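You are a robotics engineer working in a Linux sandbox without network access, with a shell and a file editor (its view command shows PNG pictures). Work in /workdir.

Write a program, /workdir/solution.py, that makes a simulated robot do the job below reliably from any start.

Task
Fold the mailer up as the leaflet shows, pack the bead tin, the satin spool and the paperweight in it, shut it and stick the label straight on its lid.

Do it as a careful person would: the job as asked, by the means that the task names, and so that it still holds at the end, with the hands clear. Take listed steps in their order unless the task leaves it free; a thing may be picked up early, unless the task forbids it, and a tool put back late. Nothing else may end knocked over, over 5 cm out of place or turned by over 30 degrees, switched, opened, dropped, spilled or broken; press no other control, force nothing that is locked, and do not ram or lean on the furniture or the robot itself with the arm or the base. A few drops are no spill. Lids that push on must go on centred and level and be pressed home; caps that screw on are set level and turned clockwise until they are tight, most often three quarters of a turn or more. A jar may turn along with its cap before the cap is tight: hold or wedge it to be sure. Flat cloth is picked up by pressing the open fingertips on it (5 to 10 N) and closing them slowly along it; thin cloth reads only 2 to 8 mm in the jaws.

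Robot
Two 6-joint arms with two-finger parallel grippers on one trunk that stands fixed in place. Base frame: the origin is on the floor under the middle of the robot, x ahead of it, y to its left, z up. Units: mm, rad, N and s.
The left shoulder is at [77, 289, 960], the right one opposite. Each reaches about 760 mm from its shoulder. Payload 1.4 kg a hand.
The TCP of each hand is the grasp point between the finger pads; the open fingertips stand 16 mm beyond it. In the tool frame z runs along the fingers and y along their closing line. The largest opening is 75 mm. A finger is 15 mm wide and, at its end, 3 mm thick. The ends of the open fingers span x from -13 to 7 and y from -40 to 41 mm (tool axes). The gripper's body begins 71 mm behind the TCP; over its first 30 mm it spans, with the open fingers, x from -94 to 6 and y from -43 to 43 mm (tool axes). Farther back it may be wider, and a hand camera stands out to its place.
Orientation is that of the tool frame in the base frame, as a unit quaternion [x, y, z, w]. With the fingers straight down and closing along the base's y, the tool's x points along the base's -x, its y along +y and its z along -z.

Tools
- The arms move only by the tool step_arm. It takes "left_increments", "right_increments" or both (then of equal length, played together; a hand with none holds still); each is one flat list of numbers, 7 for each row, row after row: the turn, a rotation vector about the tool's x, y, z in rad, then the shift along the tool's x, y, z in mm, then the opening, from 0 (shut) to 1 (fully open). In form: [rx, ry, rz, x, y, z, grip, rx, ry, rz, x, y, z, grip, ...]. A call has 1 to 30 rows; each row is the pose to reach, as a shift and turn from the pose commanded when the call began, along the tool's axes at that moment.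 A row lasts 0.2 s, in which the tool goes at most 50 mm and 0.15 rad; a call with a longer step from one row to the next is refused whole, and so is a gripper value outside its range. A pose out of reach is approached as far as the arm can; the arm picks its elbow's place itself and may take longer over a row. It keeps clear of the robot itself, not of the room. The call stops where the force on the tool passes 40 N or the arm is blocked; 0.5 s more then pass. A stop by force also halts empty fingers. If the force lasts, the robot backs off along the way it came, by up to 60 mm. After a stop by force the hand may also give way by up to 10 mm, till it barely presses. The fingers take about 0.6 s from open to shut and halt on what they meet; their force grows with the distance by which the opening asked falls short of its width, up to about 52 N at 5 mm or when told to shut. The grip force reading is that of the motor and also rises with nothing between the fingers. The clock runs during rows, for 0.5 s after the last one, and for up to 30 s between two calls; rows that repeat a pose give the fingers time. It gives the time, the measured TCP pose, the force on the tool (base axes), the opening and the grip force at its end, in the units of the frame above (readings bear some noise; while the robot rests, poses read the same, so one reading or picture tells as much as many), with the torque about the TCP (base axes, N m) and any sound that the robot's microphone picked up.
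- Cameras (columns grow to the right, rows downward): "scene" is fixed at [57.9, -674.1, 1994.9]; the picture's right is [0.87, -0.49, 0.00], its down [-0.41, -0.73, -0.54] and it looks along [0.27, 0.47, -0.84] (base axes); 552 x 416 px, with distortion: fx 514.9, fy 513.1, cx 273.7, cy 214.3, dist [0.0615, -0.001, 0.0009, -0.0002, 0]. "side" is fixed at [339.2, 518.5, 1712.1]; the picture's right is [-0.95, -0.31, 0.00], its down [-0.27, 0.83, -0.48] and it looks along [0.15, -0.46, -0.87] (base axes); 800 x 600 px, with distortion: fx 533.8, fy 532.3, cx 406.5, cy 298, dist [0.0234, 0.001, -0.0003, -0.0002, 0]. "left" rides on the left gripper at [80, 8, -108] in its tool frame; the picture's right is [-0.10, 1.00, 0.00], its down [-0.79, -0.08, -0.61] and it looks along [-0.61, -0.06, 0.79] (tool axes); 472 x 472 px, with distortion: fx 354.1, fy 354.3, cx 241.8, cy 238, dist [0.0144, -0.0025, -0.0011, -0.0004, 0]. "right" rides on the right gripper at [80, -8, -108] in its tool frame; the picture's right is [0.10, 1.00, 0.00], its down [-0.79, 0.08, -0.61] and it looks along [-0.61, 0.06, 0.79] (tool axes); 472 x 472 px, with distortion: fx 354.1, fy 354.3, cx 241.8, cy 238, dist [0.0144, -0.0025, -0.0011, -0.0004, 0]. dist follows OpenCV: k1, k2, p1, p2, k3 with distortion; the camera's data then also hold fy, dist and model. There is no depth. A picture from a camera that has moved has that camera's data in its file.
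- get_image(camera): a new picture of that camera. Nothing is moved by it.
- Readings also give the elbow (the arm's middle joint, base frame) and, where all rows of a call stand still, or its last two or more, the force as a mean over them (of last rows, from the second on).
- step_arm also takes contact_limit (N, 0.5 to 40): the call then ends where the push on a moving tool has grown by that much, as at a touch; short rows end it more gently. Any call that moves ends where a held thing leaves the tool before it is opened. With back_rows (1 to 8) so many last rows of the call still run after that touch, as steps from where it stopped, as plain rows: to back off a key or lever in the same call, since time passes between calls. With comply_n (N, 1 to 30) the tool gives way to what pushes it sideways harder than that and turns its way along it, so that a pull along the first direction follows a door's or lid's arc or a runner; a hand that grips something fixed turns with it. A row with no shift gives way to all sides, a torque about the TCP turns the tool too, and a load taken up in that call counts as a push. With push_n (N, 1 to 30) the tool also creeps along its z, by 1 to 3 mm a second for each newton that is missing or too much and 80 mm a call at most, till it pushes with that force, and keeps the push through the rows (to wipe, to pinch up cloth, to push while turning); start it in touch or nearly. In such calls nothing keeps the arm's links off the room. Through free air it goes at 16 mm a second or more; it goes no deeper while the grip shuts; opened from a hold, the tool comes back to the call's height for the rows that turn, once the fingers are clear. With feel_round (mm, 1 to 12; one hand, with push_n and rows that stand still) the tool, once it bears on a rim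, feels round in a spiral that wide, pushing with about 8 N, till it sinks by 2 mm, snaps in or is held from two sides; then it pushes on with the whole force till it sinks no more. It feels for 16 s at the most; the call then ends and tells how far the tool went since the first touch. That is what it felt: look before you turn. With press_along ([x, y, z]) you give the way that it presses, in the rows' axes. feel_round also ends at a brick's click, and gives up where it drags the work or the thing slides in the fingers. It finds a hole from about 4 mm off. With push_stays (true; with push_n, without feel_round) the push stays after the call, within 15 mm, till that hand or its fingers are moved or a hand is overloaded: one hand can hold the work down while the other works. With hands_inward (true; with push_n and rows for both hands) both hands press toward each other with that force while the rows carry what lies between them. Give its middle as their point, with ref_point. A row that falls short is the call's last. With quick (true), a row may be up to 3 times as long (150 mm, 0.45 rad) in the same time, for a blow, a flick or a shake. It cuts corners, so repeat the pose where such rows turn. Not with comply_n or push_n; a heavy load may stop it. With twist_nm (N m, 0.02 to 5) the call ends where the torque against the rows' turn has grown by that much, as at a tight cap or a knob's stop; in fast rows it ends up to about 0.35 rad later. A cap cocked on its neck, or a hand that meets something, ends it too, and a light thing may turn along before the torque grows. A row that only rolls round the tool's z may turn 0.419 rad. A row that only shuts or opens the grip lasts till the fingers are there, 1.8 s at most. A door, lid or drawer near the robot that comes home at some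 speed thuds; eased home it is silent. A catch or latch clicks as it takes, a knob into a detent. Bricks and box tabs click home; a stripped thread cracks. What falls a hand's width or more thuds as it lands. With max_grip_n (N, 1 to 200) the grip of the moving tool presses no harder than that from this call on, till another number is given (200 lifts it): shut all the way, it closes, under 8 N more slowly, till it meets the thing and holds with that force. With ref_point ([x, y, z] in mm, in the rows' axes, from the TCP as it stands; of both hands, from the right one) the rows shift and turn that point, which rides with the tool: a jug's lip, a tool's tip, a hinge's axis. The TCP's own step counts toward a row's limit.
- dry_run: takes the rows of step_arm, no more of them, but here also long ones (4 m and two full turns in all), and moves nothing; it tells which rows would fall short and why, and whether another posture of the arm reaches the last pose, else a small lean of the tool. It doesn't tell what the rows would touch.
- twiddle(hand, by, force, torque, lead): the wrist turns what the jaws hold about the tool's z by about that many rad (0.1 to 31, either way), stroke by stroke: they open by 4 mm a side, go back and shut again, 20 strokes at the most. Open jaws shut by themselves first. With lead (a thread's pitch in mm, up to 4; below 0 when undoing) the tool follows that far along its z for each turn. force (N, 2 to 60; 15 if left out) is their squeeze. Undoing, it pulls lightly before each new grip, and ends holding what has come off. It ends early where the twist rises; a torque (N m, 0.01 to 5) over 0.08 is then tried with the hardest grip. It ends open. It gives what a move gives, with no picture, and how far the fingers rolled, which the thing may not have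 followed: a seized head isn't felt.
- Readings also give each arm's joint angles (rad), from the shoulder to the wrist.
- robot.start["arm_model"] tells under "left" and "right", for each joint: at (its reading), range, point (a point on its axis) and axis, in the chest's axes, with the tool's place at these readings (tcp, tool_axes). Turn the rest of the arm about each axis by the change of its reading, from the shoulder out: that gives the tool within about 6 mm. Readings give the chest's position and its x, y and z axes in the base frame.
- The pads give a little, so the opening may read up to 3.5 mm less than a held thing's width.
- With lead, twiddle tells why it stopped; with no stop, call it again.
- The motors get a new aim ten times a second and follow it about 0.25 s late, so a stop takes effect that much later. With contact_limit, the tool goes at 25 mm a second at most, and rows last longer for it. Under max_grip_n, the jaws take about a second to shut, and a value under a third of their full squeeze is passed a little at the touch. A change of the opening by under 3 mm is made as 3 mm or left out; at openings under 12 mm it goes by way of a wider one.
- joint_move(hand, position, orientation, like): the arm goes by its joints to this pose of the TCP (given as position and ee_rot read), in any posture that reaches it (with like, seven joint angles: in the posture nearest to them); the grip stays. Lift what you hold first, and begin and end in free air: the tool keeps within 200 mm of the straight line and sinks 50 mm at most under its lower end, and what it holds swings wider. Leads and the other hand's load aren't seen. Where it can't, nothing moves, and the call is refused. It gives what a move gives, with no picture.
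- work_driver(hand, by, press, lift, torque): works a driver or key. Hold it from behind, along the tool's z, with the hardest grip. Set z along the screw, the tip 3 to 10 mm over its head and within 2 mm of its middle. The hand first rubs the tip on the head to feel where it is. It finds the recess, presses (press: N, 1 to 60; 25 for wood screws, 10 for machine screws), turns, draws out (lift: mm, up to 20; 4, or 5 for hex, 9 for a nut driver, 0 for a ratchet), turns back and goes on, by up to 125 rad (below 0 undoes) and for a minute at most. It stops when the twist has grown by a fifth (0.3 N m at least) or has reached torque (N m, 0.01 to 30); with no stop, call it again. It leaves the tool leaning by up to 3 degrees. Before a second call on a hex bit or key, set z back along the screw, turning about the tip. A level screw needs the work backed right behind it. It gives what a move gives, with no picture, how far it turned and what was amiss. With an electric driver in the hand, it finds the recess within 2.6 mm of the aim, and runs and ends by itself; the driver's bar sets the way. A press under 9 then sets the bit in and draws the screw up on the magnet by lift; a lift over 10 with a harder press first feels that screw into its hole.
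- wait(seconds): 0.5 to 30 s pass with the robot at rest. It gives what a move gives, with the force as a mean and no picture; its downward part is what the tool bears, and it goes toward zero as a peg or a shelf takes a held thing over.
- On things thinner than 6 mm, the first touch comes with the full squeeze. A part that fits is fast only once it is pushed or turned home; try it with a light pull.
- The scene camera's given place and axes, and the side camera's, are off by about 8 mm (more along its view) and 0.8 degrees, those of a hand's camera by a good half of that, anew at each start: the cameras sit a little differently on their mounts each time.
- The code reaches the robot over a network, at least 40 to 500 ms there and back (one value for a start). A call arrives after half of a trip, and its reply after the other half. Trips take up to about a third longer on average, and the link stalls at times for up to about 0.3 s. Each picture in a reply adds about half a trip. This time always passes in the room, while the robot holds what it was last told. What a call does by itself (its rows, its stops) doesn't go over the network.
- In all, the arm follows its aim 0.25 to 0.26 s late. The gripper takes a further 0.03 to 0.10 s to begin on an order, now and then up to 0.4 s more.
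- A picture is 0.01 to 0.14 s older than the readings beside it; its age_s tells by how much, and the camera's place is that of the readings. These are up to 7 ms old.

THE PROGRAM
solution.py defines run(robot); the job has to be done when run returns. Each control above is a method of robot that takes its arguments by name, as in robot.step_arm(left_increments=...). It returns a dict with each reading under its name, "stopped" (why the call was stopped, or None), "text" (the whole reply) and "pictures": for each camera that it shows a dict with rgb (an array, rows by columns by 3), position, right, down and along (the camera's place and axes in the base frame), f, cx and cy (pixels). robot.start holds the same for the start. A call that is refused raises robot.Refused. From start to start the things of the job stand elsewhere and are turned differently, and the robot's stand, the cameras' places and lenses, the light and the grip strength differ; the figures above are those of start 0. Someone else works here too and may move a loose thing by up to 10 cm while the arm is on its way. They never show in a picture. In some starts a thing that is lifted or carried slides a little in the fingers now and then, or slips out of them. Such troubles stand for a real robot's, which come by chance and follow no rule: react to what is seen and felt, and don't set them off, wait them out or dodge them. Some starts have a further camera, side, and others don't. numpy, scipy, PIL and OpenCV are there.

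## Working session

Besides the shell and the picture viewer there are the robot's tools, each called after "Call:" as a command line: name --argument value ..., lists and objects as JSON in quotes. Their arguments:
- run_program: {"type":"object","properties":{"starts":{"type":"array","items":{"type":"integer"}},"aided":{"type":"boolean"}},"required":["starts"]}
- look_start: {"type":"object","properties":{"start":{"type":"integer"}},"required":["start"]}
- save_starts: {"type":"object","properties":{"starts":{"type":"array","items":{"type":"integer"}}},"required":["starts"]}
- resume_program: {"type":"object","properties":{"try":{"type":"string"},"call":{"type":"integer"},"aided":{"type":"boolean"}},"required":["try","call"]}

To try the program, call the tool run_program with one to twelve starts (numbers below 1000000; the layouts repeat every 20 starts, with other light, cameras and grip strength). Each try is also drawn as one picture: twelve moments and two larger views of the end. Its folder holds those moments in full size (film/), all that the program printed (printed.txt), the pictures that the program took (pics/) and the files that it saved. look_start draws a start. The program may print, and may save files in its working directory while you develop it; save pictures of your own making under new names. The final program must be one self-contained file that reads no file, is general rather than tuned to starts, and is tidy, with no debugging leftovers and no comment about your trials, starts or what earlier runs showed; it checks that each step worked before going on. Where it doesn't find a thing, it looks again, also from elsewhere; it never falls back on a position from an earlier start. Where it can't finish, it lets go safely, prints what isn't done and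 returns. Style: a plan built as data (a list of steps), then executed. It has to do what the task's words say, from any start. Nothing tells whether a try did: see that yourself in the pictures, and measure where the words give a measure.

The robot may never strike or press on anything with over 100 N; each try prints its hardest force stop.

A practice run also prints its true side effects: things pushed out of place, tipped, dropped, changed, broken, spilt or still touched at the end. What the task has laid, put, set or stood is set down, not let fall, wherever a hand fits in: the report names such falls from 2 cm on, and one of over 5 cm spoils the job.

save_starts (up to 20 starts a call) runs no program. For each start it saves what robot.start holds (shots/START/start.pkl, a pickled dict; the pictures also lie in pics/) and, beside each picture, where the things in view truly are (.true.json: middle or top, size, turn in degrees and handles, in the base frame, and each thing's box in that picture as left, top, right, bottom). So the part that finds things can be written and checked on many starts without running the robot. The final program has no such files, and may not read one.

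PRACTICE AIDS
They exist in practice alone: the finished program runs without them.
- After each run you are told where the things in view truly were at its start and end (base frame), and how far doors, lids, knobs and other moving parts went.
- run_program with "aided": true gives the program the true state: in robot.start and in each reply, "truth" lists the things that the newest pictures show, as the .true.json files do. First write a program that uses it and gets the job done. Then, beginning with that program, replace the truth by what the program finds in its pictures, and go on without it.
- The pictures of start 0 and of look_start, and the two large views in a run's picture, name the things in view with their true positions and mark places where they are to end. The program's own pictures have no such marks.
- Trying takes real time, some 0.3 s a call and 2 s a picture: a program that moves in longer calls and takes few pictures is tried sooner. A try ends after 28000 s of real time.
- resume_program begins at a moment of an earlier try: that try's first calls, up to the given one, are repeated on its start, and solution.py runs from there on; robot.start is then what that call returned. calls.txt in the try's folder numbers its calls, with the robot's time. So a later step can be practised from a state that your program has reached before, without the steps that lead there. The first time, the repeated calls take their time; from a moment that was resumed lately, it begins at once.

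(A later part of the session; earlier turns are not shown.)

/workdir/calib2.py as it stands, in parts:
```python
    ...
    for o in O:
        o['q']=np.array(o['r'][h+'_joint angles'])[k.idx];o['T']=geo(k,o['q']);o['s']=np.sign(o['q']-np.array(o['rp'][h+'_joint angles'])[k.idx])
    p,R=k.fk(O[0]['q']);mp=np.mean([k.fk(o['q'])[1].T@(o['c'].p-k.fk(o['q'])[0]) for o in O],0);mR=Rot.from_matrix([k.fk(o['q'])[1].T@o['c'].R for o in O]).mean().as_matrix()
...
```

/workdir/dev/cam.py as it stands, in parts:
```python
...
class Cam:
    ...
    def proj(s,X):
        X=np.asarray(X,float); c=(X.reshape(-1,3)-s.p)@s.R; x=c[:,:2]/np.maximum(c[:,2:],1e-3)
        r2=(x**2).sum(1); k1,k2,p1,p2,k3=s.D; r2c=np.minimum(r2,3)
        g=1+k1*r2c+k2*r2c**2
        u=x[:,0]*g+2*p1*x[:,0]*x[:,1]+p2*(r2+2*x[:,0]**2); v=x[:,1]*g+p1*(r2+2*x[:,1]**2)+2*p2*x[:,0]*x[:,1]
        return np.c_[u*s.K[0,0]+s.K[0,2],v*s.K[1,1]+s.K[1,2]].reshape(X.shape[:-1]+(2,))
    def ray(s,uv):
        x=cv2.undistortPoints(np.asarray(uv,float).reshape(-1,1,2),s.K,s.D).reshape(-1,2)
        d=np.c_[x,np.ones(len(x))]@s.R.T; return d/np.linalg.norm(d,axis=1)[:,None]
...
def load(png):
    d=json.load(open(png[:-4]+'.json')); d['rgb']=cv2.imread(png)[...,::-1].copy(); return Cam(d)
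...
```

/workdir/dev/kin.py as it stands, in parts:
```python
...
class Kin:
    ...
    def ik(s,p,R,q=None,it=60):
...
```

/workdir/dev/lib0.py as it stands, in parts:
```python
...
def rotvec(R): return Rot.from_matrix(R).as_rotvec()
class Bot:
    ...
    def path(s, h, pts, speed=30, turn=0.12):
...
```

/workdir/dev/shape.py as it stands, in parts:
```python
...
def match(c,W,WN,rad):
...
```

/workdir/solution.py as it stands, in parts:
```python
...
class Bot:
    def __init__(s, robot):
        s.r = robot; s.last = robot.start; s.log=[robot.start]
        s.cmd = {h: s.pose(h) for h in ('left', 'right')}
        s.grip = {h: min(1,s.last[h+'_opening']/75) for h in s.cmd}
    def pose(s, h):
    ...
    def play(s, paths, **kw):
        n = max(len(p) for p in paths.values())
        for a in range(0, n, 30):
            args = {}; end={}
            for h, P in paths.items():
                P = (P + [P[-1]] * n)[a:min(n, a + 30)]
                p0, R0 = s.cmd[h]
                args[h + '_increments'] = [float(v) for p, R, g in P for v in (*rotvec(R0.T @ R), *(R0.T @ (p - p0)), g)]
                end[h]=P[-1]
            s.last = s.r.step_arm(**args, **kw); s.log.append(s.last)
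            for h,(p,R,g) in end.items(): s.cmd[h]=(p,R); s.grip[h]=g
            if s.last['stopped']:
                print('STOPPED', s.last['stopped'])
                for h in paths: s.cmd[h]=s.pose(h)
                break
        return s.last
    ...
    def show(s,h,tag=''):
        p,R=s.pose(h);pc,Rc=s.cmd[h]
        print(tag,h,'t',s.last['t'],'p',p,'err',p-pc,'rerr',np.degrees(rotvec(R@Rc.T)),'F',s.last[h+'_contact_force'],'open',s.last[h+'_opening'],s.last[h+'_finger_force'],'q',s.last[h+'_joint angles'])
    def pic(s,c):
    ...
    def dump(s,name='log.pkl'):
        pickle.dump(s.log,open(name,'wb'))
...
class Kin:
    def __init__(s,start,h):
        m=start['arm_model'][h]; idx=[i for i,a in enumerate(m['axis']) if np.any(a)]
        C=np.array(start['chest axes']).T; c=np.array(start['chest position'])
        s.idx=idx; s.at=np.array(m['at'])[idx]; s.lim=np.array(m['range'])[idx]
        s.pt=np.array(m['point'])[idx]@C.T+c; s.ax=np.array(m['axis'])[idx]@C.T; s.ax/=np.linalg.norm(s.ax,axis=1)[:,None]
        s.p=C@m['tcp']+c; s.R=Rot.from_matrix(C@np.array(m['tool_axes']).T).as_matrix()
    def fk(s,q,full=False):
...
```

```bash
cd /workdir; sed -i "s/o\['rp'\]\[h+'_joint angles'\]/(o['rp'] if 't' in o['rp'] else S)[h+'_joint angles']/" calib2.py; python3 calib2.py | cut -c1-260 | tail -15
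```

```text
005_start1 right off px 1.28 tip [1.1 1.2 0.6] dq [-4.2  1.1  0.8  6.2 -2.7  2.7] mt [ 0.4 -1.6  0.1  4.3 -2.6 -5.6] base [-0.  -0.   4.1  3.5  2.8  0. ] g [-0. -0.  0.  0. -0.  0.] bl [-0. -0.  0. -0.  0. -0.] [-0. -0.  0. -0.  0.  0.]
005_start1 right base px 0.97 tip [0.9 0.8 0.4] dq [-1.6  3.   0.2  6.9 -2.6  2.7] mt [ 0.3 -0.8  0.1  1.6 -2.5 -7.9] base [ 0.7 -2.2  1.3 16.6 -1.7  6.2] g [-0.  0.  0.  0.  0. -0.] bl [-0.  0. -0. -0.  0. -0.] [-0.  0. -0. -0. -0. -0.]
005_start1 right grav px 0.8 tip [0.9 0.7 0.4] dq [-1.3  4.5 -1.6  7.5 -2.4  2.7] mt [ 0.4 -0.5  0.1  1.1 -2.3 -6.5] base [ 1.7 -3.   0.9 18.4 -0.8 13.3] g [ 0.  -0.   1.3 15.5 24.3 -0. ] bl [-0. -0.  0.  0.  0. -0.] [-0.  0. -0.  0. -0. -0.]
005_start1 right back px 0.56 tip [0.4 0.4 0.3] dq [-1.5  3.  -2.3  7.6 -2.4  2.3] mt [ 0.3 -0.3  0.1  0.3 -2.  -6.5] base [ 0.7 -2.3  0.8 15.9 -1.8  7.8] g [-0.   0.2  2.6 17.4 27.2  0. ] bl [-0.2 -0.1  0.   0.  -0.  -0. ] [-0. -0. -0.  0. -0.  0.]
005_start1 right gain px 0.52 tip [0.4 0.4 0.3] dq [-1.5  3.3 -0.9  6.9 -2.4  2.3] mt [ 0.4 -0.4  0.1  0.4 -1.9 -5.7] base [ 0.8 -2.2  0.8 16.4 -1.4  9.4] g [ 0.  -0.3  1.5 20.1  1.7  0. ] bl [-0.2 -0.1  0.   0.  -0.  -0. ] [ 0.1  0.  -0.4 -0.1 -1.6  0.1]
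005_start14 left off px 1.69 tip [1.9 0.9 1.1] dq [ 4.1 -0.1  1.1 -7.7  2.9 -7.9] mt [ 0.9 -0.5  0.   2.1  1.  -6.3] base [-0.  -0.   3.6 -5.1  1.8 -0. ] g [-0.  0.  0. -0.  0.  0.] bl [-0.  0. -0.  0. -0. -0.] [ 0.  0. -0.  0. -0.  0.]
005_start14 left base px 0.99 tip [0.7 1.2 0.4] dq [ 1.   4.1 -1.6 -7.1  2.4 -7.6] mt [ 0.2 -0.3  0.1  1.1 -1.2 -6.3] base [ -0.9  -3.4   0.6 -12.5  -6.2   7.5] g [-0.  0.  0.  0.  0. -0.] bl [-0.  0.  0. -0.  0. -0.] [-0.  0. -0.  0. -0. -0.]
005_start14 left grav px 0.84 tip [0.5 0.6 0.3] dq [ 1.   0.6 -0.8 -8.5  2.3 -7.5] mt [ 0.1  0.2  0.1 -0.4 -1.4  0.4] base [ -0.7  -2.6   0.5 -11.9  -6.2  12.2] g [-0.   0.9  3.8 11.6 40.7  0. ] bl [-0. -0.  0. -0.  0. -0.] [-0.  0.  0.  0. -0. -0.]
005_start14 left back px 0.63 tip [0.3 0.4 0.3] dq [ 1.   0.7 -1.5 -7.8  2.2 -7.6] mt [ 0.1  0.1  0.1  0.2 -1.1 -0.3] base [ -0.5  -2.1   0.5 -14.   -5.3   8.3] g [-0.   0.6  2.9 10.2 29.   0. ] bl [-0.2  0.   0.  -0.  -0.1 -0.1] [-0.  0. -0. -0. -0.  0.]
005_start14 left gain px 0.59 tip [0.3 0.4 0.3] dq [ 1.   1.9 -2.1 -8.   2.2 -7.6] mt [ 0.2  0.   0.1  0.2 -1.  -0.2] base [ -0.5  -2.2   0.5 -14.8  -5.    9.2] g [-0.  -0.2  3.5  9.5  1.1  0. ] bl [-0.2  0.   0.  -0.  -0.1 -0.1] [-0.3  0.4 -0.2 -0.1 -1.6  0.1
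005_start14 right off px 1.41 tip [1.1 0.9 0.8] dq [-0.   1.5 -0.2  4.9  3.3 -3.8] mt [ -0.1  -0.2   0.    6.6  -5.1 -11.3] base [ 0.  -0.   0.5  7.1  7.2 -0. ] g [-0.  0.  0.  0. -0. -0.] bl [-0. -0.  0. -0.  0. -0.] [-0.  0. -0. -0.  0. -0.]
005_start14 right base px 1.02 tip [1.2 0.8 0.6] dq [ 0.1  3.8 -1.1  5.8  3.3 -3.9] mt [ -0.    0.    0.    5.7  -5.  -14.6] base [ 2.2 -1.7  0.4 10.6 10.3  6.1] g [ 0.  0.  0.  0. -0. -0.] bl [-0. -0.  0. -0. -0. -0.] [-0.  0. -0. -0.  0. -0.]
005_start14 right grav px 1.07 tip [1.3 0.7 0.7] dq [ 0.3  1.2 -1.8  4.7  3.5 -3.5] mt [  0.3  -0.    0.1   5.7  -4.  -12.6] base [ 1.5 -0.8  0.5  8.8  8.8  3. ] g [0.  0.7 3.5 7.9 6.3 0. ] bl [-0. -0.  0. -0. -0. -0.] [-0. -0. -0. -0. -0. -0.]
005_start14 right back px 0.79 tip [0.7 0.5 0.4] dq [ 0.3  0.4 -3.3  5.8  3.4 -3.8] mt [  0.3   0.2   0.2   4.8  -4.6 -12.1] base [-0.2  0.3  0.3  4.3  4.8 -7.3] g [ 0.   0.4  2.6 10.8  3.7 -0. ] bl [-0.2 -0.1  0.1 -0.  -0.  -0.1] [ 0. -0.  0. -0. -0. -0.]
005_start14 right gain px 0.75 tip [0.7 0.5 0.4] dq [ 0.2 -0.  -2.   6.9  3.4 -3.7] mt [  0.3   0.5   0.2   4.3  -4.7 -10.8] base [ 0.9 -0.6  0.4  7.5  7.7 -4.4] g [-0.   1.  -0.5 12.1  1.4 -0. ] bl [-0.2 -0.1  0.  -0.  -0.  -0.1] [ 0.6 -0.2 -0.2 -0.7 -1.1 -0.
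```

```bash
cd /workdir; cat > t1.py <<'E'
import sys,re;sys.path.insert(0,'dev')
from cam import *;from lib0 import *;from kin import *
for run in('005_start1','005_start14'):
  L=pickle.load(open(f'runs/{run}/log.pkl','rb'));T={r['t']:r for r in L if 't' in r}
  K={h:Kin(L[0],h) for h in('left','right')};prev={};D={'left':[],'right':[]}
  for l in open(f'runs/{run}/printed.txt'):
    m=re.match(r' (\w+) t ([\d.]+) p \[(.*?)\] err \[(.*?)\] rerr \[(.*?)\]',l)
    if not m: continue
    h=m[1];r=T[float(m[2])];f=lambda s:np.array(s.split(),float);k=K[h]
    q=np.array(r[h+'_joint angles'])[k.idx];R=Rot.from_quat(r[h+'_ee_rot']).as_matrix()
    qm,_=k.ik(f(m[3]),R,q);qc,_=k.ik(f(m[3])-f(m[4]),Rot.from_rotvec(np.radians(-f(m[5]))).as_matrix()@R,q)
    if h in prev: D[h].append(np.r_[qc-prev[h],qm-qc])
    prev[h]=qc
  for h in D:
    d=np.array(D[h]);print(run,h)
    for j in range(6):
        a=d[d[:,j]>.03,6+j]*1000;b=d[d[:,j]<-.03,6+j]*1000
        print('  j',j+1,'up %.1f+-%.1f'%(a.mean(),a.std()),'down %.1f+-%.1f'%(b.mean(),b.std()))
E
python3 t1.py
```

```text
005_start1 left
  j 1 up -3.1+-2.0 down 2.5+-1.6
  j 2 up -4.9+-3.4 down 6.2+-3.8
  j 3 up -1.8+-4.3 down 6.7+-5.4
  j 4 up -4.3+-3.6 down 3.2+-5.5
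  j 5 up -6.6+-2.6 down 4.5+-2.7
  j 6 up -3.9+-2.0 down 4.2+-2.3
005_start1 right
  j 1 up -3.0+-1.6 down 1.5+-2.5
  j 2 up -4.5+-4.5 down 7.4+-2.8
  j 3 up -2.9+-6.0 down 0.9+-8.9
  j 4 up -2.3+-6.3 down 2.4+-6.6
  j 5 up -3.8+-1.9 down 4.1+-1.8
  j 6 up -4.5+-2.7 down 4.3+-3.5
005_start14 left
  j 1 up -1.5+-2.0 down 1.7+-2.2
  j 2 up -5.3+-4.1 down 7.3+-2.9
  j 3 up -5.9+-3.9 down 4.0+-7.8
  j 4 up -2.8+-5.2 down 3.3+-4.2
  j 5 up -3.2+-4.3 down 4.2+-1.6
  j 6 up -3.3+-2.5 down 6.5+-3.3
005_start14 right
  j 1 up -1.3+-1.8 down 2.3+-1.0
  j 2 up -4.7+-5.1 down 8.1+-2.7
  j 3 up -5.9+-5.2 down 2.6+-8.5
  j 4 up -5.2+-5.0 down 4.7+-4.1
  j 5 up -3.0+-1.6 down 4.6+-2.7
  j 6 up -2.5+-2.9 down 3.2+-2.5
```

```bash
cd /workdir; cat > t1.py <<'E'
import sys,re;sys.path.insert(0,'dev')
from cam import *;from lib0 import *;from kin import *
from scipy.optimize import least_squares
def apex(rgb,guess):
    g=rgb.astype(np.float32).max(2);u0,v0=np.round(guess).astype(int)
    win=g[v0-32:v0+45,u0-32:u0+32];dark=np.percentile(win,4);bg=np.median(win[:6])
    if bg<dark+60: return None
    m=(win<(dark+bg)/2).astype(np.uint8);n,lab,st,_=cv2.connectedComponentsWithStats(m)
    k=max(set(lab[-1])-{0},key=lambda i:st[i,4]);m=lab==k;top=st[k,1]
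    if top<4: return None
    u=np.nonzero(m[top:top+4])[1].mean();ui=int(round(u))
    loc=win[top-4:top+5,ui-8:ui+9];bg=np.median(loc[:2]);dk=win[top+4:top+7,ui-1:ui+2].min()
    a=np.clip((bg-loc)/(bg-dk),0,1);a[a<.15]=0
    v=top+4.5-a[:,7:10].mean(1).sum();w=a[:8];uu=(w*np.arange(-8,9)).sum()/w.sum()+ui
    return np.array([uu+u0-32,v+v0-32])
M={'left':[],'right':[]};T={'left':[],'right':[]};crops=[]
for s in range(20):
    d=pickle.load(open(f'shots/{s}/start.pkl','rb'))
    for h in('left','right'):
        c=Cam(d['pictures'][h]);k=Kin(d,h);p,R=k.p,k.R
        p=np.array(d[h+'_position']);R=Rot.from_quat(d[h+'_ee_rot']).as_matrix()
        T[h].append(np.r_[R.T@(c.p-p),rotvec(R.T@c.R)])
        G=c.proj(np.array([[6,-39,16],[6,39,16]])@R.T+p);A=[apex(c.rgb,g) for g in G]
        if any(a is None for a in A):continue
        r=[R.T@c.ray(a)[0] for a in A];o=R.T@(c.p-p)
        f=lambda t:[np.linalg.norm(t[0]*r[0]-t[1]*r[1])-78,(t[0]*r[0]-t[1]*r[1])@(r[0]+r[1]-(r[0]+r[1])*[0,1,0])]
        t=least_squares(f,[150,150]).x;P=[o+t[i]*r[i] for i in(0,1)];M[h].append(np.r_[(P[0]+P[1])/2,np.degrees(np.arctan2((P[1]-P[0])[0],78))])
        for a in A:
            u,v=np.round(a).astype(int);im=cv2.resize(c.rgb[v-8:v+16,u-12:u+12,::-1],None,fx=5,fy=5,interpolation=cv2.INTER_NEAREST);cv2.circle(im,(int((a[0]-u+12.5)*5),int((a[1]-v+8.5)*5)),2,(0,255,0),-1);crops.append(im)
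np.set_printoptions(precision=3)
for h in M: print(h,len(M[h]),np.mean(M[h],0),np.std(M[h],0),np.mean(T[h],0),np.std(T[h],0))
cv2.imwrite('v/m.jpg',np.vstack([np.hstack(crops[i:i+12]) for i in range(0,48,12)]))
E
python3 t1.py; python3 -c "
import pickle
L=pickle.load(open('/workdir/runs/005_start14/log.pkl','rb'))
for r in L[:6]: print(r.get('t'),len(r.get('truth',[])),list(r['pictures']))"
```

```text
left 19 [ 6.059  0.475 14.864  0.071] [3.237 3.061 3.743 0.181] [  79.697    8.078 -106.738   -0.496   -0.547    1.602] [0.614 0.452 0.507 0.001 0.001 0.001]
right 15 [ 5.903  0.48  14.535 -0.746] [3.862 3.294 5.347 1.485] [  79.742   -7.718 -107.997   -0.534   -0.484    1.416] [0.311 0.358 0.202 0.001 0.001 0.001]
0.0 16 ['scene', 'right', 'left', 'side']
3.6 16 []
7.0 16 []
None 16 ['left']
12.1 16 []
None 16 ['left']
```

View /workdir/v/m.jpg

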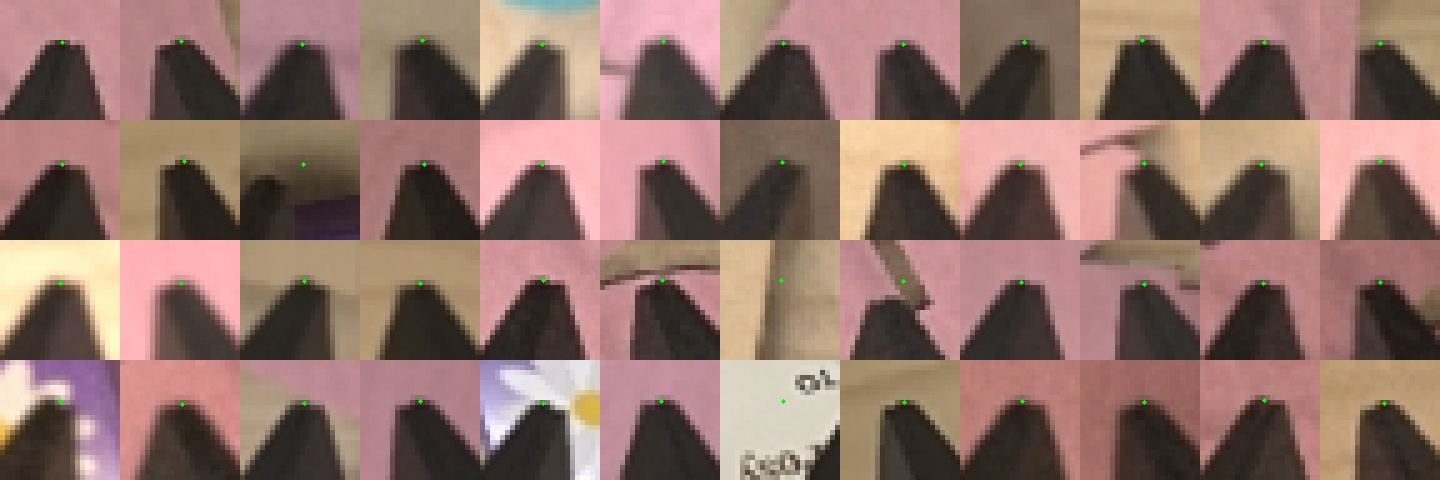

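```bash
cd /workdir; mkdir -p src; cat > src/10_geom.py <<'E'
"""Fold the mailer, pack it, shut it and label it.

Units are mm, degrees (for card and hand angles) and rad (for joints). The flat blank serves as the target by which
both arms and all cameras are calibrated; from then on poses are those of the true fingertips.
"""
import copy

import cv2
import numpy as np
from scipy.ndimage import map_coordinates
from scipy.optimize import least_squares
from scipy.spatial.transform import Rotation

TABLE = 740.0                       # height of the table's top
X, Y, Z = np.eye(3)


class Failed(Exception):
    """A step did not do what it should."""


# ---------------------------------------------------------------- geometry

def vec(*v):
    return np.array(v, float)


def unit(v):
    return v / (np.linalg.norm(v, axis=-1, keepdims=True) + 1e-12)


def turn(axis, degrees):
    return Rotation.from_rotvec(np.radians(degrees) * unit(np.asarray(axis, float))).as_matrix()


def exp_rot(v):
    return Rotation.from_rotvec(v).as_matrix()


def log_rot(R):
    return Rotation.from_matrix(R).as_rotvec()


def sind(a):
    return np.sin(np.radians(a))


def cosd(a):
    return np.cos(np.radians(a))


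def wrap(degrees, period=360.0):
    return (degrees + period / 2) % period - period / 2


class Pose:
    """A rigid placement: pose(points) maps points out of it, a * b chains two."""

    def __init__(self, p=(0, 0, 0), R=np.eye(3)):
        self.p, self.R = np.array(p, float), np.array(R, float)

    def __call__(self, points):
        return np.asarray(points, float) @ self.R.T + self.p

    def __mul__(self, other):
        return Pose(self(other.p), self.R @ other.R)

    def inv(self):
        return Pose(-self.R.T @ self.p, self.R.T)

    def shifted(self, d):
        return Pose(self.p + d, self.R)

    def towards(self, other, t):
        return Pose(self.p + (other.p - self.p) * t, self.R @ exp_rot(log_rot(self.R.T @ other.R) * t))

    @property
    def yaw(self):
        return np.degrees(np.arctan2(self.R[1, 0], self.R[0, 0]))


def flat(x, y, yaw, z=TABLE):
    return Pose((x, y, z), turn(Z, yaw))


def hinge(point, axis, degrees):
    R = turn(axis, degrees)
    return Pose(point - R @ point, R)


def hand(yaw=0.0, lean=0.0, towards=0.0):
    """Fingers down and turned by yaw (at 0 the camera looks along x), then leant so that they point to a bearing."""
    return turn(turn(Z, towards) @ -Y, lean) @ turn(Z, yaw) @ np.diag([-1.0, 1.0, -1.0])
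E
cat > src/20_arm.py <<'E'


# ---------------------------------------------------------------- arms

TIP = vec(0, 0, 16)                 # the fingertips, from the TCP
OPENING = 75.0
STICTION = vec(2, 6, 4, 4, 4, 4) / 1000       # how far each joint stays behind its aim
BACKLASH = vec(2, 1, 0, 0, 0.3, 0.3) / 1000   # how far each link stays behind its motor
# What is calibrated, as (expected value, spread): joint zeros; turn and shift of the camera's mount; turn and shift of
# the arm's foot; give of the joints under the arm's weight.
ARM_PRIOR = np.array([(0, .03)] * 3 + [(0, .07)] * 3 + [(0, .005)] * 3 + [(0, 3.5)] * 3 + [(0, .01), (-.015, .015), (0, .03)]
                     + [(0, 20)] * 3 + [(.006, .005), (.025, .012), (.13, .05), (.22, .08)]).T


class Arm:
    """Kinematics of one arm, as its motors read them and as they truly are."""

    def __init__(self, start, name):
        model = start["arm_model"][name]
        chest = Pose(start["chest position"], np.array(start["chest axes"]).T)
        self.name, self.side = name, 1 if name == "left" else -1
        self.joints = [i for i, a in enumerate(model["axis"]) if np.any(a)]
        self.zero, self.limits = np.array(model["at"])[self.joints], np.array(model["range"])[self.joints]
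        self.points = chest(model["point"])[self.joints]
        self.axes = unit(np.array(model["axis"])[self.joints] @ chest.R.T)
        self.cross = np.array([np.cross(np.eye(3), a) for a in self.axes])
        self.tool = chest * Pose(model["tcp"], Rotation.from_matrix(np.array(model["tool_axes"]).T).as_matrix())
        self.mount = self.tool.inv() * Camera(start["pictures"][name]).pose
        self.errors = ARM_PRIOR[0].copy()
        self.q = self.zero.copy()           # as last read
        self.aim = self.zero.copy()         # where the joints should be
        self.sent = self.tool               # the pose last commanded
        self.drift = np.zeros(6)            # which way each joint last went, -1 to 1
        self.trim = np.zeros(6)             # added to the aim to make up for what the readings show
        self.grip = 1.0

    def chain(self, q):
        """TCP place and axes, joint places and joint axes, for any array of joint readings."""
        R, t = np.eye(3), np.zeros(3)
        points, axes = np.empty(q.shape + (3,)), np.empty(q.shape + (3,))
        d = (q - self.zero)[..., None, None]
        turns = np.eye(3) + np.sin(d) * self.cross + (1 - np.cos(d)) * (self.cross @ self.cross)
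        for j in range(6):
            points[..., j, :], axes[..., j, :] = R @ self.points[j] + t, R @ self.axes[j]
            R = R @ turns[..., j, :, :]
            t = points[..., j, :] - R @ self.points[j]
        return R @ self.tool.p + t, R @ self.tool.R, points, axes

    def true_chain(self, q, drift=0.0, errors=None):
        """The same for the true arm, with the fingertips' place for the TCP's."""
        e = self.errors if errors is None else errors
        p, R, points, axes = self.chain(q)
        load = np.zeros(q.shape)
        for centre, last, mass in ((points[..., 2, :], 2, 1.5), (points[..., 3, :], 3, 1.2), (p - R @ vec(44, 0, 110), 5, 1)):
            arm = centre[..., None, :] - points[..., :last, :]
            load[..., :last] += mass * (arm[..., 0] * axes[..., :last, 1] - arm[..., 1] * axes[..., :last, 0]) / 1000
        p, R, points, axes = self.chain(q + e[:6] + load * np.r_[0, e[18:22], 0] - drift * BACKLASH)
        foot, about = exp_rot(e[12:15]), vec(380, 100, TABLE)
        shift = about - foot @ about + e[15:18]
        return (p + R @ TIP) @ foot.T + shift, foot @ R, points @ foot.T + shift, axes @ foot.T

    def true_mount(self, errors=None):
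        """The camera, from the fingertips."""
        e = self.errors if errors is None else errors
        return Pose(self.mount.p + e[9:12] - TIP, exp_rot(e[6:9]) @ self.mount.R)

    @property
    def pose(self):
        return Pose(*self.true_chain(self.q, self.drift)[:2])

    @property
    def goal(self):
        return Pose(*self.true_chain(self.aim)[:2])

    def solve(self, poses, q=None):
        """Joint readings that bring the fingertips to these poses, and how far each is from the joints' ends."""
        p, R = np.array([a.p for a in poses]), np.array([a.R for a in poses])
        q = np.broadcast_to(self.aim if q is None else q, (len(poses), 6)).copy()
        for _ in range(40):
            at, axes_at, points, axes = self.true_chain(q)
            miss = np.c_[(p - at) / 200, log_rot(R @ axes_at.swapaxes(1, 2))]
            size = np.linalg.norm(miss, axis=1)
            if size.max() < 2e-4:
                break
            J = np.concatenate([np.cross(axes, at[:, None] - points) / 200, axes], axis=2)
            damping = (1e-4 + 0.05 * size)[:, None, None] * np.eye(6)
            step = np.linalg.solve(J @ J.swapaxes(1, 2) + damping, J @ miss[..., None])[..., 0]
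            q += step / np.maximum(1, np.abs(step).max(axis=1, keepdims=True) / 0.4)
        room = np.minimum(q - self.limits[:, 0], self.limits[:, 1] - q)
        room[:, 2] = np.minimum(room[:, 2], q[:, 2] - 0.3)
        return q, np.where(size < 2e-3, room.min(axis=1), -1.0)

    def posture(self, poses):
        """Solve from the arm's usual posture, turned towards each pose."""
        d = np.array([a.p for a in poses]) - self.points[0]
        q = np.tile(vec(0, 0.7, 1.4, 0.9, 1.57, 0), (len(poses), 1))
        q[:, 0] = np.arctan2(d[:, 1], d[:, 0]) * self.axes[0, 2]
        return self.solve(poses, q)

    def line(self, *stops, step=30.0, swing=7.0):
        """Rows along straight lines through the stops. A stop is a pose, or an opening in mm for the rows after it."""
        poses, grips, last, grip = [], [], self.goal, self.grip
        for stop in stops:
            if not isinstance(stop, Pose):
                grip = min(1.0, stop / OPENING)
                continue
            angle = np.degrees(np.linalg.norm(log_rot(last.R.T @ stop.R)))
            n = int(np.ceil(max(np.linalg.norm(stop.p - last.p) / step, angle / swing, 1e-3)))
            poses += [last.towards(stop, (i + 1) / n) for i in range(n)]
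            grips += [grip] * n
            last = stop
        q, room = self.posture(poses)
        if room.min() < 0.03:
            raise Failed(f"the {self.name} hand cannot reach {poses[room.argmin()].p.round()}")
        return list(zip(q, grips))

    def sweep(self, pose, opening=None):
        """Rows that turn the joints evenly to a pose."""
        (q,), (room,) = self.posture([pose])
        if room < 0.03:
            raise Failed(f"the {self.name} hand cannot reach {pose.p.round()}")
        return [(self.aim + (q - self.aim) * t, self.grip if opening is None else min(1.0, opening / OPENING))
                for t in np.linspace(0, 1, 2 + int(np.abs(q - self.aim).max() / 0.12))[1:]]

    def commands(self, rows):
        """The TCP poses to send for these rows, each a little ahead of its aim by what the joints stick."""
        out, aim, drift, last = [], self.aim, self.drift, self.sent
        for q, grip in rows:
            drift = np.clip(drift + (q - aim) / 0.002, -1, 1)
            pose = Pose(*self.chain(q + drift * STICTION + self.trim)[:2])
            n = int(max(np.linalg.norm(pose.p - last.p) / 48, np.linalg.norm(log_rot(last.R.T @ pose.R)) / 0.145)) + 1
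            out += [(last.towards(pose, (i + 1) / n), grip, q, drift) for i in range(n)]
            aim, last = q, pose
        return out


class Machine:
    """The robot: plays rows on both arms and keeps their state."""

    def __init__(self, robot):
        self.robot, self.reply = robot, robot.start
        self.left, self.right = self.arms = [Arm(robot.start, name) for name in ("left", "right")]
        self.read(robot.start)

    def read(self, reply):
        self.reply = reply
        for arm in self.arms:
            tcp = Pose(reply[arm.name + "_position"], Rotation.from_quat(reply[arm.name + "_ee_rot"]).as_matrix())
            arm.q = np.array(reply[arm.name + "_joint angles"])[arm.joints]
            p, R, points, axes = arm.chain(arm.q)
            J = np.c_[np.cross(axes, p - points) / 0.1, axes / 0.001].T
            miss = np.r_[(tcp.p - p) / 0.1, log_rot(tcp.R @ R.T) / 0.001]
            arm.q += np.linalg.solve(J.T @ J + np.eye(6) / 0.001 ** 2, J.T @ miss)
            arm.tcp, arm.opening = tcp, reply[arm.name + "_opening"]
            arm.force = np.array(reply[arm.name + "_contact_force"])

    def play(self, rows, **options):
        """Play {arm: rows} together; the shorter list waits at its end. Tells what was heard."""
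        plans = {arm: arm.commands(r) for arm, r in rows.items()}
        count, heard = max(map(len, plans.values())), ""
        for first in range(0, count, 30):
            args = {}
            for arm, plan in plans.items():
                part = (plan + plan[-1:] * count)[first:min(count, first + 30)]
                steps = [(arm.sent.inv() * pose, grip) for pose, grip, _, _ in part]
                args[arm.name + "_increments"] = [float(v) for s, grip in steps for v in (*log_rot(s.R), *s.p, grip)]
                arm.sent, arm.grip, arm.aim, arm.drift = part[-1]
            self.read(self.robot.step_arm(**args, **options))
            heard += str(self.reply.get("sound", ""))
            if self.reply["stopped"] or "out of reach" in self.reply["text"]:
                for arm in plans:
                    arm.sent, arm.aim, arm.trim = arm.tcp, arm.q.copy(), np.zeros(6)
                raise Failed(f"the arm stopped short: {self.reply['stopped'] or 'out of reach'}")
        return heard

    def move(self, arm, *stops, step=30.0, swing=7.0, **options):
        return self.play({arm: arm.line(*stops, step=step, swing=swing)}, **options)

    def picture(self, name):
        return Camera(self.robot.get_image(camera=name)["pictures"][name])
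E
cat > src/15_cam.py <<'E'


# ---------------------------------------------------------------- cameras

class Camera:
    """One picture with its lens and place."""

    def __init__(self, data):
        axes = np.array([data["right"], data["down"], data["along"]], float).T
        self.pose = Pose(data["position"], Rotation.from_matrix(axes).as_matrix())
        self.focal, self.centre = vec(data["f"], data.get("fy", data["f"])), vec(data["cx"], data["cy"])
        self.dist = np.array(data.get("dist", np.zeros(5)), float)
        self.rgb = np.ascontiguousarray(data["rgb"])
        logs = np.log(self.rgb.astype(np.float32) + 4)
        self.pink = logs[..., 0] + logs[..., 2] - 2 * logs[..., 1]
        dark = cv2.morphologyEx((self.rgb.max(axis=2) < 70).astype(np.uint8), cv2.MORPH_OPEN, np.ones((5, 5)))
        self.hidden = cv2.dilate(dark, np.ones((5, 5)))

    def at(self, pose):
        other = copy.copy(self)
        other.pose = pose
        return other

    def pixels(self, local):
        """Pixels of points given in the camera's own axes."""
        x, y = (local[..., i] / np.maximum(local[..., 2], 1.0) for i in (0, 1))
        r2 = np.minimum(x * x + y * y, 3.0)
        k1, k2, p1, p2, _ = self.dist
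        radial = 1 + k1 * r2 + k2 * r2 * r2
        return np.stack([x * radial + 2 * p1 * x * y + p2 * (r2 + 2 * x * x),
                         y * radial + 2 * p2 * x * y + p1 * (r2 + 2 * y * y)], axis=-1) * self.focal + self.centre

    def project(self, points):
        return self.pixels((np.asarray(points, float) - self.pose.p) @ self.pose.R)

    def on_level(self, pixels, z):
        """Where the pixels' rays meet a level plane."""
        K = np.array([[self.focal[0], 0, self.centre[0]], [0, self.focal[1], self.centre[1]], [0, 0, 1]])
        xy = cv2.undistortPoints(np.asarray(pixels, float).reshape(-1, 1, 2), K, self.dist).reshape(-1, 2)
        rays = np.c_[xy, np.ones(len(xy))] @ self.pose.R.T
        return self.pose.p + rays * (z - self.pose.p[2]) / rays[:, 2:]

    def sample(self, image, points, outside=0):
        """The image's values at a grid of points in space."""
        uv = self.project(points).astype(np.float32)
        return cv2.remap(image, uv[..., 0], uv[..., 1], cv2.INTER_LINEAR, borderValue=outside)

    def card_edges(self, points, along, outward, reach):
        """Seek the step from card to no card across each projected edge point: (found, pixel, normal)."""
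        uv = self.project(points)
        tangent = unit(self.project(points + 0.5 * along) - uv)
        normal = np.c_[-tangent[:, 1], tangent[:, 0]]
        normal *= np.sign(((self.project(points + outward) - uv) * normal).sum(axis=1))[:, None]
        t = np.arange(-reach - 1.5, reach + 1.6, 0.5)
        grid = (uv[:, None] + t[:, None] * normal[:, None])[..., ::-1].transpose(2, 0, 1)
        value, hidden = map_coordinates(self.pink, grid, order=1), map_coordinates(self.hidden, grid, order=0, cval=1) > 0
        step, t = np.where(hidden[:, :-6] | hidden[:, 6:], 0, value[:, :-6] - value[:, 6:]), t[3:-3]
        best = np.argmax(step * (1 - 0.3 * np.abs(t) / reach), axis=1)
        peak = step[np.arange(len(best)), best]
        weight = np.clip(step - 0.6 * peak[:, None], 0, None) * (np.abs(t - t[best, None]) < 3)
        offset = (weight * t).sum(axis=1) / (weight.sum(axis=1) + 1e-9)
        return peak > 0.2, uv + offset[:, None] * normal, normal
E
cat > src/30_blank.py <<'E'


# ---------------------------------------------------------------- the mailer
# Its frame: the origin is under the middle of the floor, x points to the lid, y to the left.

CARD = 2.2
HALF_X, HALF_Y, WALL, LID = 54.0, 88.3, 63.0, 104.5
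EAR_Y, WING_Y, ROLL = 84.7, 76.5, 6.7
# Cut edges of the left half of the flat blank, with the card on their right.
CUTS = [[(-106.6, 0), (-108, 5.4), (-112, 9.4), (-117.4, 10.8), (-117.4, 86)],
        [(-115, 89), (-114, 108.6), (-99.1, 135.1), (-61, 135.1)], [(-55.8, 137), (-55.8, 151)],
        [(-51.6, 160), (-48.6, 219.4), (-41, 219.4)], [(-15, 219.4), (15, 219.4)], [(41, 219.4), (48.6, 219.4), (51.6, 160)],
        [(55.8, 151), (55.8, 137)], [(61, 135.1), (99.1, 135.1), (114, 108.6), (115, 92)],
        [(122.2, 92), (129.4, 103), (138.7, 113), (162.8, 131), (196.1, 131), (214.9, 78.2)],
        [(226, 72.8), (265, 72.5), (278.5, 58), (278.5, 0)]]
SLOTS = [[(x, 79.9), (x + 21.1, 79.9), (x + 21.1, 83.5), (x, 83.5), (x, 79.9)] for x in (17.7, -38.8)]


def edge_points(lines, spacing=3.0):
    """Points on the top face along these cuts and their mirror images, with the cuts' directions and outward normals."""
    points, along = [], []
    for line in lines:
        for a, b in zip(np.array(line), np.array(line)[1:]):
            n = max(1, int(np.linalg.norm(b - a) / spacing))
            points += [(*(a + (b - a) * (i + 1) / (n + 1)), CARD) for i in range(n)]
            along += [(*unit(b - a), 0)] * n
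    return [np.vstack([v, v * vec(1, -1, 1)]) for v in (np.array(points), np.array(along), np.cross(Z, along))]


FLAT_EDGES = edge_points(CUTS + SLOTS)


def flat_edges(camera, blank, reach):
    """The flat blank's edges that a picture shows: points in the blank's frame, pixels and normals."""
    points, along, outward = FLAT_EDGES
    found, pixels, normals = camera.card_edges(blank(points), along @ blank.R.T, outward @ blank.R.T, reach)
    return points[found], pixels[found], normals[found]


def place_camera(camera, blank, seeds, reaches, spread=(0.04, 8.0)):
    """Move a camera till the flat blank's outline fits its picture: (edges that fit, camera, edges)."""
    def moved(v):
        return camera.at(camera.pose * Pose(v[3:] * spread[1], exp_rot(v[:3] * spread[0])))

    fits = []
    for v in seeds:
        for reach in reaches:
            points, pixels, normals = flat_edges(moved(v), blank, reach)
            fit = least_squares(lambda v: np.r_[((moved(v).project(blank(points)) - pixels) * normals).sum(axis=1),
                                                v * min(1, reach / 12)], v, loss="cauchy", f_scale=reach / 5, max_nfev=6)
            v = fit.x
        good = np.abs(fit.fun[:-6]) < 1.2
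        fits.append((good.sum(), moved(v), (points[good], pixels[good], normals[good])))
    return max(fits, key=lambda fit: fit[0])


def spot_blank(cameras):
    """The flat blank's rough pose, by sliding its shape over the fixed cameras' views of the table."""
    size, low = 4.0, vec(-150, -650)
    grid = np.stack(np.meshgrid(low[0] + size * np.arange(300), low[1] + size * np.arange(370), [TABLE], indexing="ij"), -1)[:, :, 0]
    evidence = np.zeros(grid.shape[:2], np.float32)
    for camera in cameras:
        pink, seen = camera.sample(camera.pink, grid), camera.sample(1 - camera.hidden, grid) > 0
        table = np.median(pink[100:200, 60:300][seen[100:200, 60:300]])
        evidence += np.where(seen, np.clip((pink - table - 0.28) / 0.12, -1, 1), 0)
    half = np.vstack(CUTS)
    outline = np.vstack([half, half[::-1] * (1, -1)])
    best = (-np.inf,)
    for yaw in range(-60, 61, 2):
        shape = np.zeros((151, 151), np.uint8)
        cv2.fillPoly(shape, [np.int32((outline @ turn(Z, yaw)[:2, :2].T / size + 75)[:, ::-1].round())], 1)
        template = 2.0 * shape - cv2.dilate(shape, np.ones((11, 11)))
        score = cv2.matchTemplate(evidence, template.astype(np.float32), cv2.TM_CCORR) / shape.sum()
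        i, j = np.unravel_index(score.argmax(), score.shape)
        best = max(best, (score[i, j], *grid[i + 75, j + 75, :2], yaw))
    return best[0], flat(*best[1:])


# ---------------------------------------------------------------- calibration

FINGER_ENDS = np.array([(6, -39, -1.0), (6, 39, -1.0)])      # the open fingers' corners that a hand's camera sees


def finger_ends(cameras, mount):
    """The pixels of the open fingers' ends, from what stays dark in all of a hand's pictures."""
    grey = np.percentile([c.rgb.max(axis=2) / np.median(c.rgb[:150].max(axis=2)) for c in cameras], 65, axis=0)
    ends = []
    for u0, v0 in cameras[0].at(mount).project(FINGER_ENDS).round().astype(int):
        window = grey[v0 - 45:v0 + 50, u0 - 40:u0 + 40]
        dark, light = np.percentile(window, 4), np.median(window[:6])
        _, labels, stats, _ = cv2.connectedComponentsWithStats((window < (dark + light) / 2).astype(np.uint8))
        finger = max(set(labels[-1]) - {0}, key=lambda i: stats[i, 4])
        top = stats[finger, 1]
        u = int(round(np.nonzero(labels[top:top + 4] == finger)[1].mean()))
        end = window[top - 4:top + 5, u - 8:u + 9]
        cover = np.clip((np.median(end[:2]) - end) / (np.median(end[:2]) - end[-1].min()), 0, 1)
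        cover[cover < 0.15] = 0
        ends.append((u0 - 40 + u + (cover[:8] * np.arange(-8, 9)).sum() / cover[:8].sum(),
                     v0 - 45 + top + 4.5 - cover[:, 7:10].mean(axis=1).sum()))
    return np.array(ends)


def fit_arm(arm, views, blank, ends=None):
    """Set the arm's errors so that its views of the blank, and of its own fingers, fit. Gives the misfit in pixels."""
    q, drift = np.array([v[0] for v in views]), np.array([v[1] for v in views])

    def misfit(u):
        errors = ARM_PRIOR[0] + u * ARM_PRIOR[1]
        mount, out = arm.true_mount(errors), [u]
        for p, R, (_, _, camera, (points, pixels, normals)) in zip(*arm.true_chain(q, drift, errors)[:2], views):
            out.append(((camera.at(Pose(p, R) * mount).project(blank(points[::3])) - pixels[::3]) * normals[::3]).sum(axis=1) / 3)
        if ends is not None:
            out.append((views[0][2].at(mount).project(FINGER_ENDS) - ends).ravel() / 0.15)
        return np.concatenate(out)

    fit = least_squares(misfit, (arm.errors - ARM_PRIOR[0]) / ARM_PRIOR[1], max_nfev=10)
    arm.errors = ARM_PRIOR[0] + fit.x * ARM_PRIOR[1]
    return 3 * np.sqrt(np.mean(fit.fun[len(arm.errors):] ** 2))
E
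cat > build.sh <<'E'
#!/bin/bash
# build.sh exp.py : library + dev helpers + experiment
cd /workdir; cat src/[0-8]*.py dev/help.py "$@" > solution.py; python3 -m py_compile solution.py
E
chmod +x build.sh
cat > dev/help.py <<'E'


import pickle, os
np.set_printoptions(precision=1, suppress=True, linewidth=200)
def LOG(*a):
    print(*a, file=open('log.txt', 'a'))
E
cat > t1.py <<'E'
import glob,json,time
exec(''.join(open(f).read() for f in sorted(glob.glob('src/[0-8]*.py'))+['dev/help.py']))
for s in range(20):
    d=pickle.load(open(f'shots/{s}/start.pkl','rb'));m=json.load(open(f'shots/{s}/pics/000_scene.true.json'))['things'][0]
    t=time.time();c=Camera(d['pictures']['scene']);sc,B=spot_blank([c])
    n,c2,_=place_camera(c,B,[np.zeros(6)],(6,4,3),(0.015,8))
    print(s,round(sc,2),B.p-m['centre'],round(B.yaw-m['yaw']-90),n,round(time.time()-t,1),end=' | ')
E
python3 t1.py
```

```text
0 1.09 [11. -3. -1.] 1 426 0.1 | 1 1.04 [19. -3. -1.] 1 434 0.1 | 2 1.14 [15. 12. -1.] 1 428 0.1 | 3 0.82 [ -8. -31.  -1.] 1 337 0.1 | 4 1.12 [-5. -6. -2.] 0 376 0.1 | 5 0.99 [-6. -1. -1.] 0 428 0.1 | 6 0.33 [-5.  3. -1.] 0 441 0.1 | 7 1.14 [18. -9. -1.] 0 438 0.1 | 8 1.28 [-4. -5. -1.] 1 453 0.1 | 9 1.17 [29.  3. -1.] -1 455 0.1 | 10 0.84 [-18.   3.  -1.] 0 303 0.1 | 11 1.15 [-7.  5. -1.] -1 445 0.1 | 12 1.24 [ 13. -16.  -1.] 1 456 0.1 | 13 1.24 [ 4.  4. -1.] 0 458 0.1 | 14 0.68 [  2. -14.  -1.] 0 295 0.1 | 15 1.11 [ 3. -4. -1.] 0 454 0.1 | 16 0.56 [-24.  -8.  -1.] 2 198 0.1 | 17 1.19 [13. -4. -1.] -1 435 0.1 | 18 0.57 [ 8. 30. -1.] -1 248 0.1 | 19 1.05 [-1.  5. -1.] 1 338 0.1 | 
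```

```bash
cd /workdir; cat > src/40_job.py <<'E'


# ---------------------------------------------------------------- the job

class Job(Machine):
    """What is known of the things, and the steps that are done to them."""

    def __init__(self, robot):
        super().__init__(robot)
        self.box = None             # the mailer's pose
        self.fixed = {}             # the fixed cameras' true places

    def rest_pose(self, arm):
        return Pose((300, arm.side * 430, 960), hand(arm.side * 10))

    def park(self, *arms):
        self.play({arm: arm.sweep(self.rest_pose(arm), OPENING) for arm in arms})

    def find_blank(self):
        names = [name for name in self.robot.start["pictures"] if name not in ("left", "right")]
        self.park(*self.arms)
        cameras = [self.picture(name) for name in names]
        score, self.box = spot_blank(cameras)
        for name, camera in zip(names, cameras):
            self.fixed[name] = place_camera(camera, self.box, [np.zeros(6)], (14, 8, 5, 3), (0.015, 8))[1].pose

    def view_poses(self, arm, count):
        """Poses from which a hand sees the blank well, as unlike each other as its reach allows."""
        rng = np.random.default_rng(0)
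        poses = []
        for _ in range(600):
            R = hand(rng.uniform(-110, 110)) @ turn(Y, rng.uniform(-5, 35)) @ turn(X, rng.uniform(-25, 25))
            target = self.box((rng.uniform(-20, 90), rng.uniform(-60, 60), 0))
            pose = Pose(target - R @ (unit(vec(-0.4, 0, 0.92)) * rng.uniform(230, 300) + vec(80, 0, -124)), R)
            if pose.p[2] > 835 and pose.p[0] > 270 and self.box.inv()(pose.p)[0] < 150:
                poses.append(pose)
        q, room = arm.posture(poses)
        poses, q = [a for a, r in zip(poses, room) if r > 0.12], q[room > 0.12]
        scaled = q * vec(2, 2, 1.5, 2, 2, 1)
        chosen = [int(np.argmin(np.abs(q[:, 5]) + np.abs(q[:, 4] - 1.57)))]
        while len(chosen) < min(count, len(q)):
            chosen.append(int(np.linalg.norm(scaled[:, None] - scaled[chosen], axis=2).min(axis=1).argmax()))
        return [poses[i] for i in sorted(chosen, key=lambda i: q[i, 5])]

    def calibrate(self, arm):
        views = []
        for pose in self.view_poses(arm, 9):
            self.play({arm: arm.sweep(pose, OPENING)})
            camera = self.picture(arm.name).at(arm.pose * arm.true_mount())
            seeds = [vec(a, b, 0, 0, 0, 0) for a in (0, -2, 2) for b in (0, -2, 2)]
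            count, placed, edges = place_camera(camera, self.box, seeds[:9 if len(views) < 2 else 1], (30, 18, 10, 6, 4))
            if count > 100:
                views.append((arm.q, arm.drift, placed, edges))
                misfit = fit_arm(arm, views, self.box)
            LOG(arm.name, count, placed.pose.p - camera.pose.p, misfit)
        ends = finger_ends([v[2] for v in views], arm.true_mount())
        misfit = fit_arm(arm, views, self.box, ends)
        LOG(arm.name, misfit, ends, (arm.errors - ARM_PRIOR[0]) / ARM_PRIOR[1])
        self.park(arm)
E
cat > dev/help.py <<'E'


import pickle, os, base64, zlib, traceback
np.set_printoptions(precision=1, suppress=True, linewidth=200)
RESUME = None
def LOG(*a):
    print(*a, file=open('log.txt', 'a'))
class Proxy:
    def __init__(s, r, n=0):
        s.r, s.n, s.start, s.Refused = r, n, r.start, r.Refused; s.truth = {}; s.fresh = set(); s.note(r.start); s.npic = 0
    def note(s, r):
        if 'truth' in r:
            s.fresh = {t['name'] for t in r['truth']}
            for t in r['truth']: s.truth[t['name']] = t
    def __getattr__(s, k):
        def f(*a, **kw):
            r = getattr(s.r, k)(*a, **kw); s.n += 1; s.note(r)
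            if k == 'get_image': s.lastpic = r
            if 'text' in r:
                odd = [l for l in r['text'].split('\n') if not l.startswith(('t:', 'left_', 'right_', 'chest', 'left joints', 'right joints', 'taken'))]
                if odd or r.get('stopped'): LOG('   call', s.n, odd, r.get('stopped'))
            return r
        return f
def _plain(o):
    if isinstance(o, Pose): return ('__pose', o.p, o.R)
    if isinstance(o, Camera): return None
    if isinstance(o, dict): return {k: _plain(v) for k, v in o.items() if not isinstance(k, Arm)}
    if isinstance(o, list): return [_plain(v) for v in o]
    return o
def _rich(o):
    if isinstance(o, tuple) and len(o) == 3 and isinstance(o[0], str) and o[0] == '__pose': return Pose(o[1], o[2])
    if isinstance(o, dict): return {k: _rich(v) for k, v in o.items()}
    if isinstance(o, list): return [_rich(v) for v in o]
    return o
def state(j):
    return dict(n=j.robot.n, job=_plain({k: v for k, v in vars(j).items() if k not in ('robot', 'reply', 'left', 'right', 'arms')}), arms=[_plain(vars(a)) for a in j.arms])
def ckpt(j, name):
    pickle.dump(state(j), open(f'ck_{name}.pkl', 'wb')); LOG('== ckpt', name, 'call', j.robot.n, 't', j.reply['t'])
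def load_state(j, S):
    j.arms = []
    for d in S['arms']:
        a = Arm.__new__(Arm); vars(a).update(_rich(d)); j.arms.append(a)
    j.left, j.right = j.arms; vars(j).update(_rich(S['job']))
def begin(robot):
    if RESUME is None:
        j = Job(Proxy(robot)); j.resumed = False; return j
    S = pickle.loads(zlib.decompress(base64.b64decode(RESUME)))
    j = Job.__new__(Job); j.robot = Proxy(robot, S['n']); load_state(j, S); j.resumed = True
    j.reply = robot.start if 't' in robot.start else {'t': 0}
    return j
SHORT = {'left': 'L', 'right': 'R', 'front': 'f', 'back': 'b', 'wall': 'w', 'ear': 'e', 'outer': 'o', 'inner': 'i', 'top': 't', 'lid': 'lid', 'wing': 'wg'}
def hinges(j):
    T = j.robot.truth
    if 'mailer' not in T: return ''
    m = T['mailer']
    return f"M{m['centre']} {m['yaw']+90:.0f} tilt{m['tilt']} " + ' '.join(''.join(SHORT.get(w, w) for w in n.split()[1:]) + f"={t['now']:.0f}" for n, t in T.items() if 'now' in t and n in j.robot.fresh and abs(t['now']) > .5)
def show(j, tag, *arms):
    s = ''
    for a in arms:
        B = j.box.inv(); s += f" {a.name[0]} at{B(a.pose.p)} err{B.R @ (a.pose.p - a.goal.p)} F{B.R @ a.force} op{a.opening}"
    LOG(f'{j.robot.n} {tag}{s} | {hinges(j)}')
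def snap(j, tag, *names):
    out = []
    for n in names or ('side',):
        c = j.picture(n); im = c.rgb
        if n in j.fixed:
            u, v = c.at(j.fixed[n]).project(j.box((30, 0, 50))); r = c.focal[0] * 260 / np.linalg.norm(j.fixed[n].p - j.box.p); k = 236 / r
            im = cv2.warpAffine(im, np.array([[k, 0, 236 - k * u], [0, k, 236 - k * v]]), (472, 472), flags=cv2.INTER_CUBIC)
        cv2.imwrite(f's{j.robot.n:03d}_{tag}_{n}.png', im[..., ::-1]); out.append(c)
    LOG(f'{j.robot.n} snap {tag} | {hinges(j)}')
    return out
def run(robot):
    j = begin(robot)
    try:
        experiment(j)
    except Exception:
        LOG(traceback.format_exc()[-900:]); print('EXC')
E
cat > build.sh <<'E'
#!/bin/bash
# build.sh exp.py [run checkpoint] : library + dev helpers + experiment
cd /workdir; cat src/[0-8]*.py dev/help.py "$1" > solution.py
if [ -n "$2" ]; then python3 - "$2" "$3" >> solution.py <<'P'
import sys,pickle,base64,zlib,glob
f=glob.glob(f'runs/{sys.argv[1]}*/ck_{sys.argv[2]}.pkl');assert len(f)==1,f
b=open(f[0],'rb').read();print('\nRESUME =',repr(base64.b64encode(zlib.compress(b))))
print('resume',f[0].split('/')[1],'call',pickle.loads(b)['n'],file=sys.stderr)
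P
fi
python3 -m py_compile solution.py
E
cat > dev/e2.py <<'E'
def experiment(j):
    j.find_blank()
    for a in j.arms: j.calibrate(a)
    ckpt(j,'cal')
    B=j.box
    for a,y in ((j.left,40),(j.right,-40)):
        P=lambda x,y,z,R=hand(): B*Pose((x,y,z),R)
        j.play({a:a.sweep(P(0,y,80),0)})
        for z in (20,12,8,6,4,2,0,-2,-4,-8,-12):
            j.move(a,P(0,y,z)); show(j,f'z{z}',a)
        j.move(a,P(0,y,30)); show(j,'up',a)
        for d in ((20,0,0),(0,0,0),(0,20,0),(0,0,0),(3,0,0),(0,0,0),(0,3,0),(0,0,3),(0,0,0)):
            j.move(a,P(*(vec(0,y,30)+d))); show(j,f'{d}',a)
        j.move(a,P(0,y,120)); j.park(a)
E
./build.sh dev/e2.py
```

```text
(no output)
```

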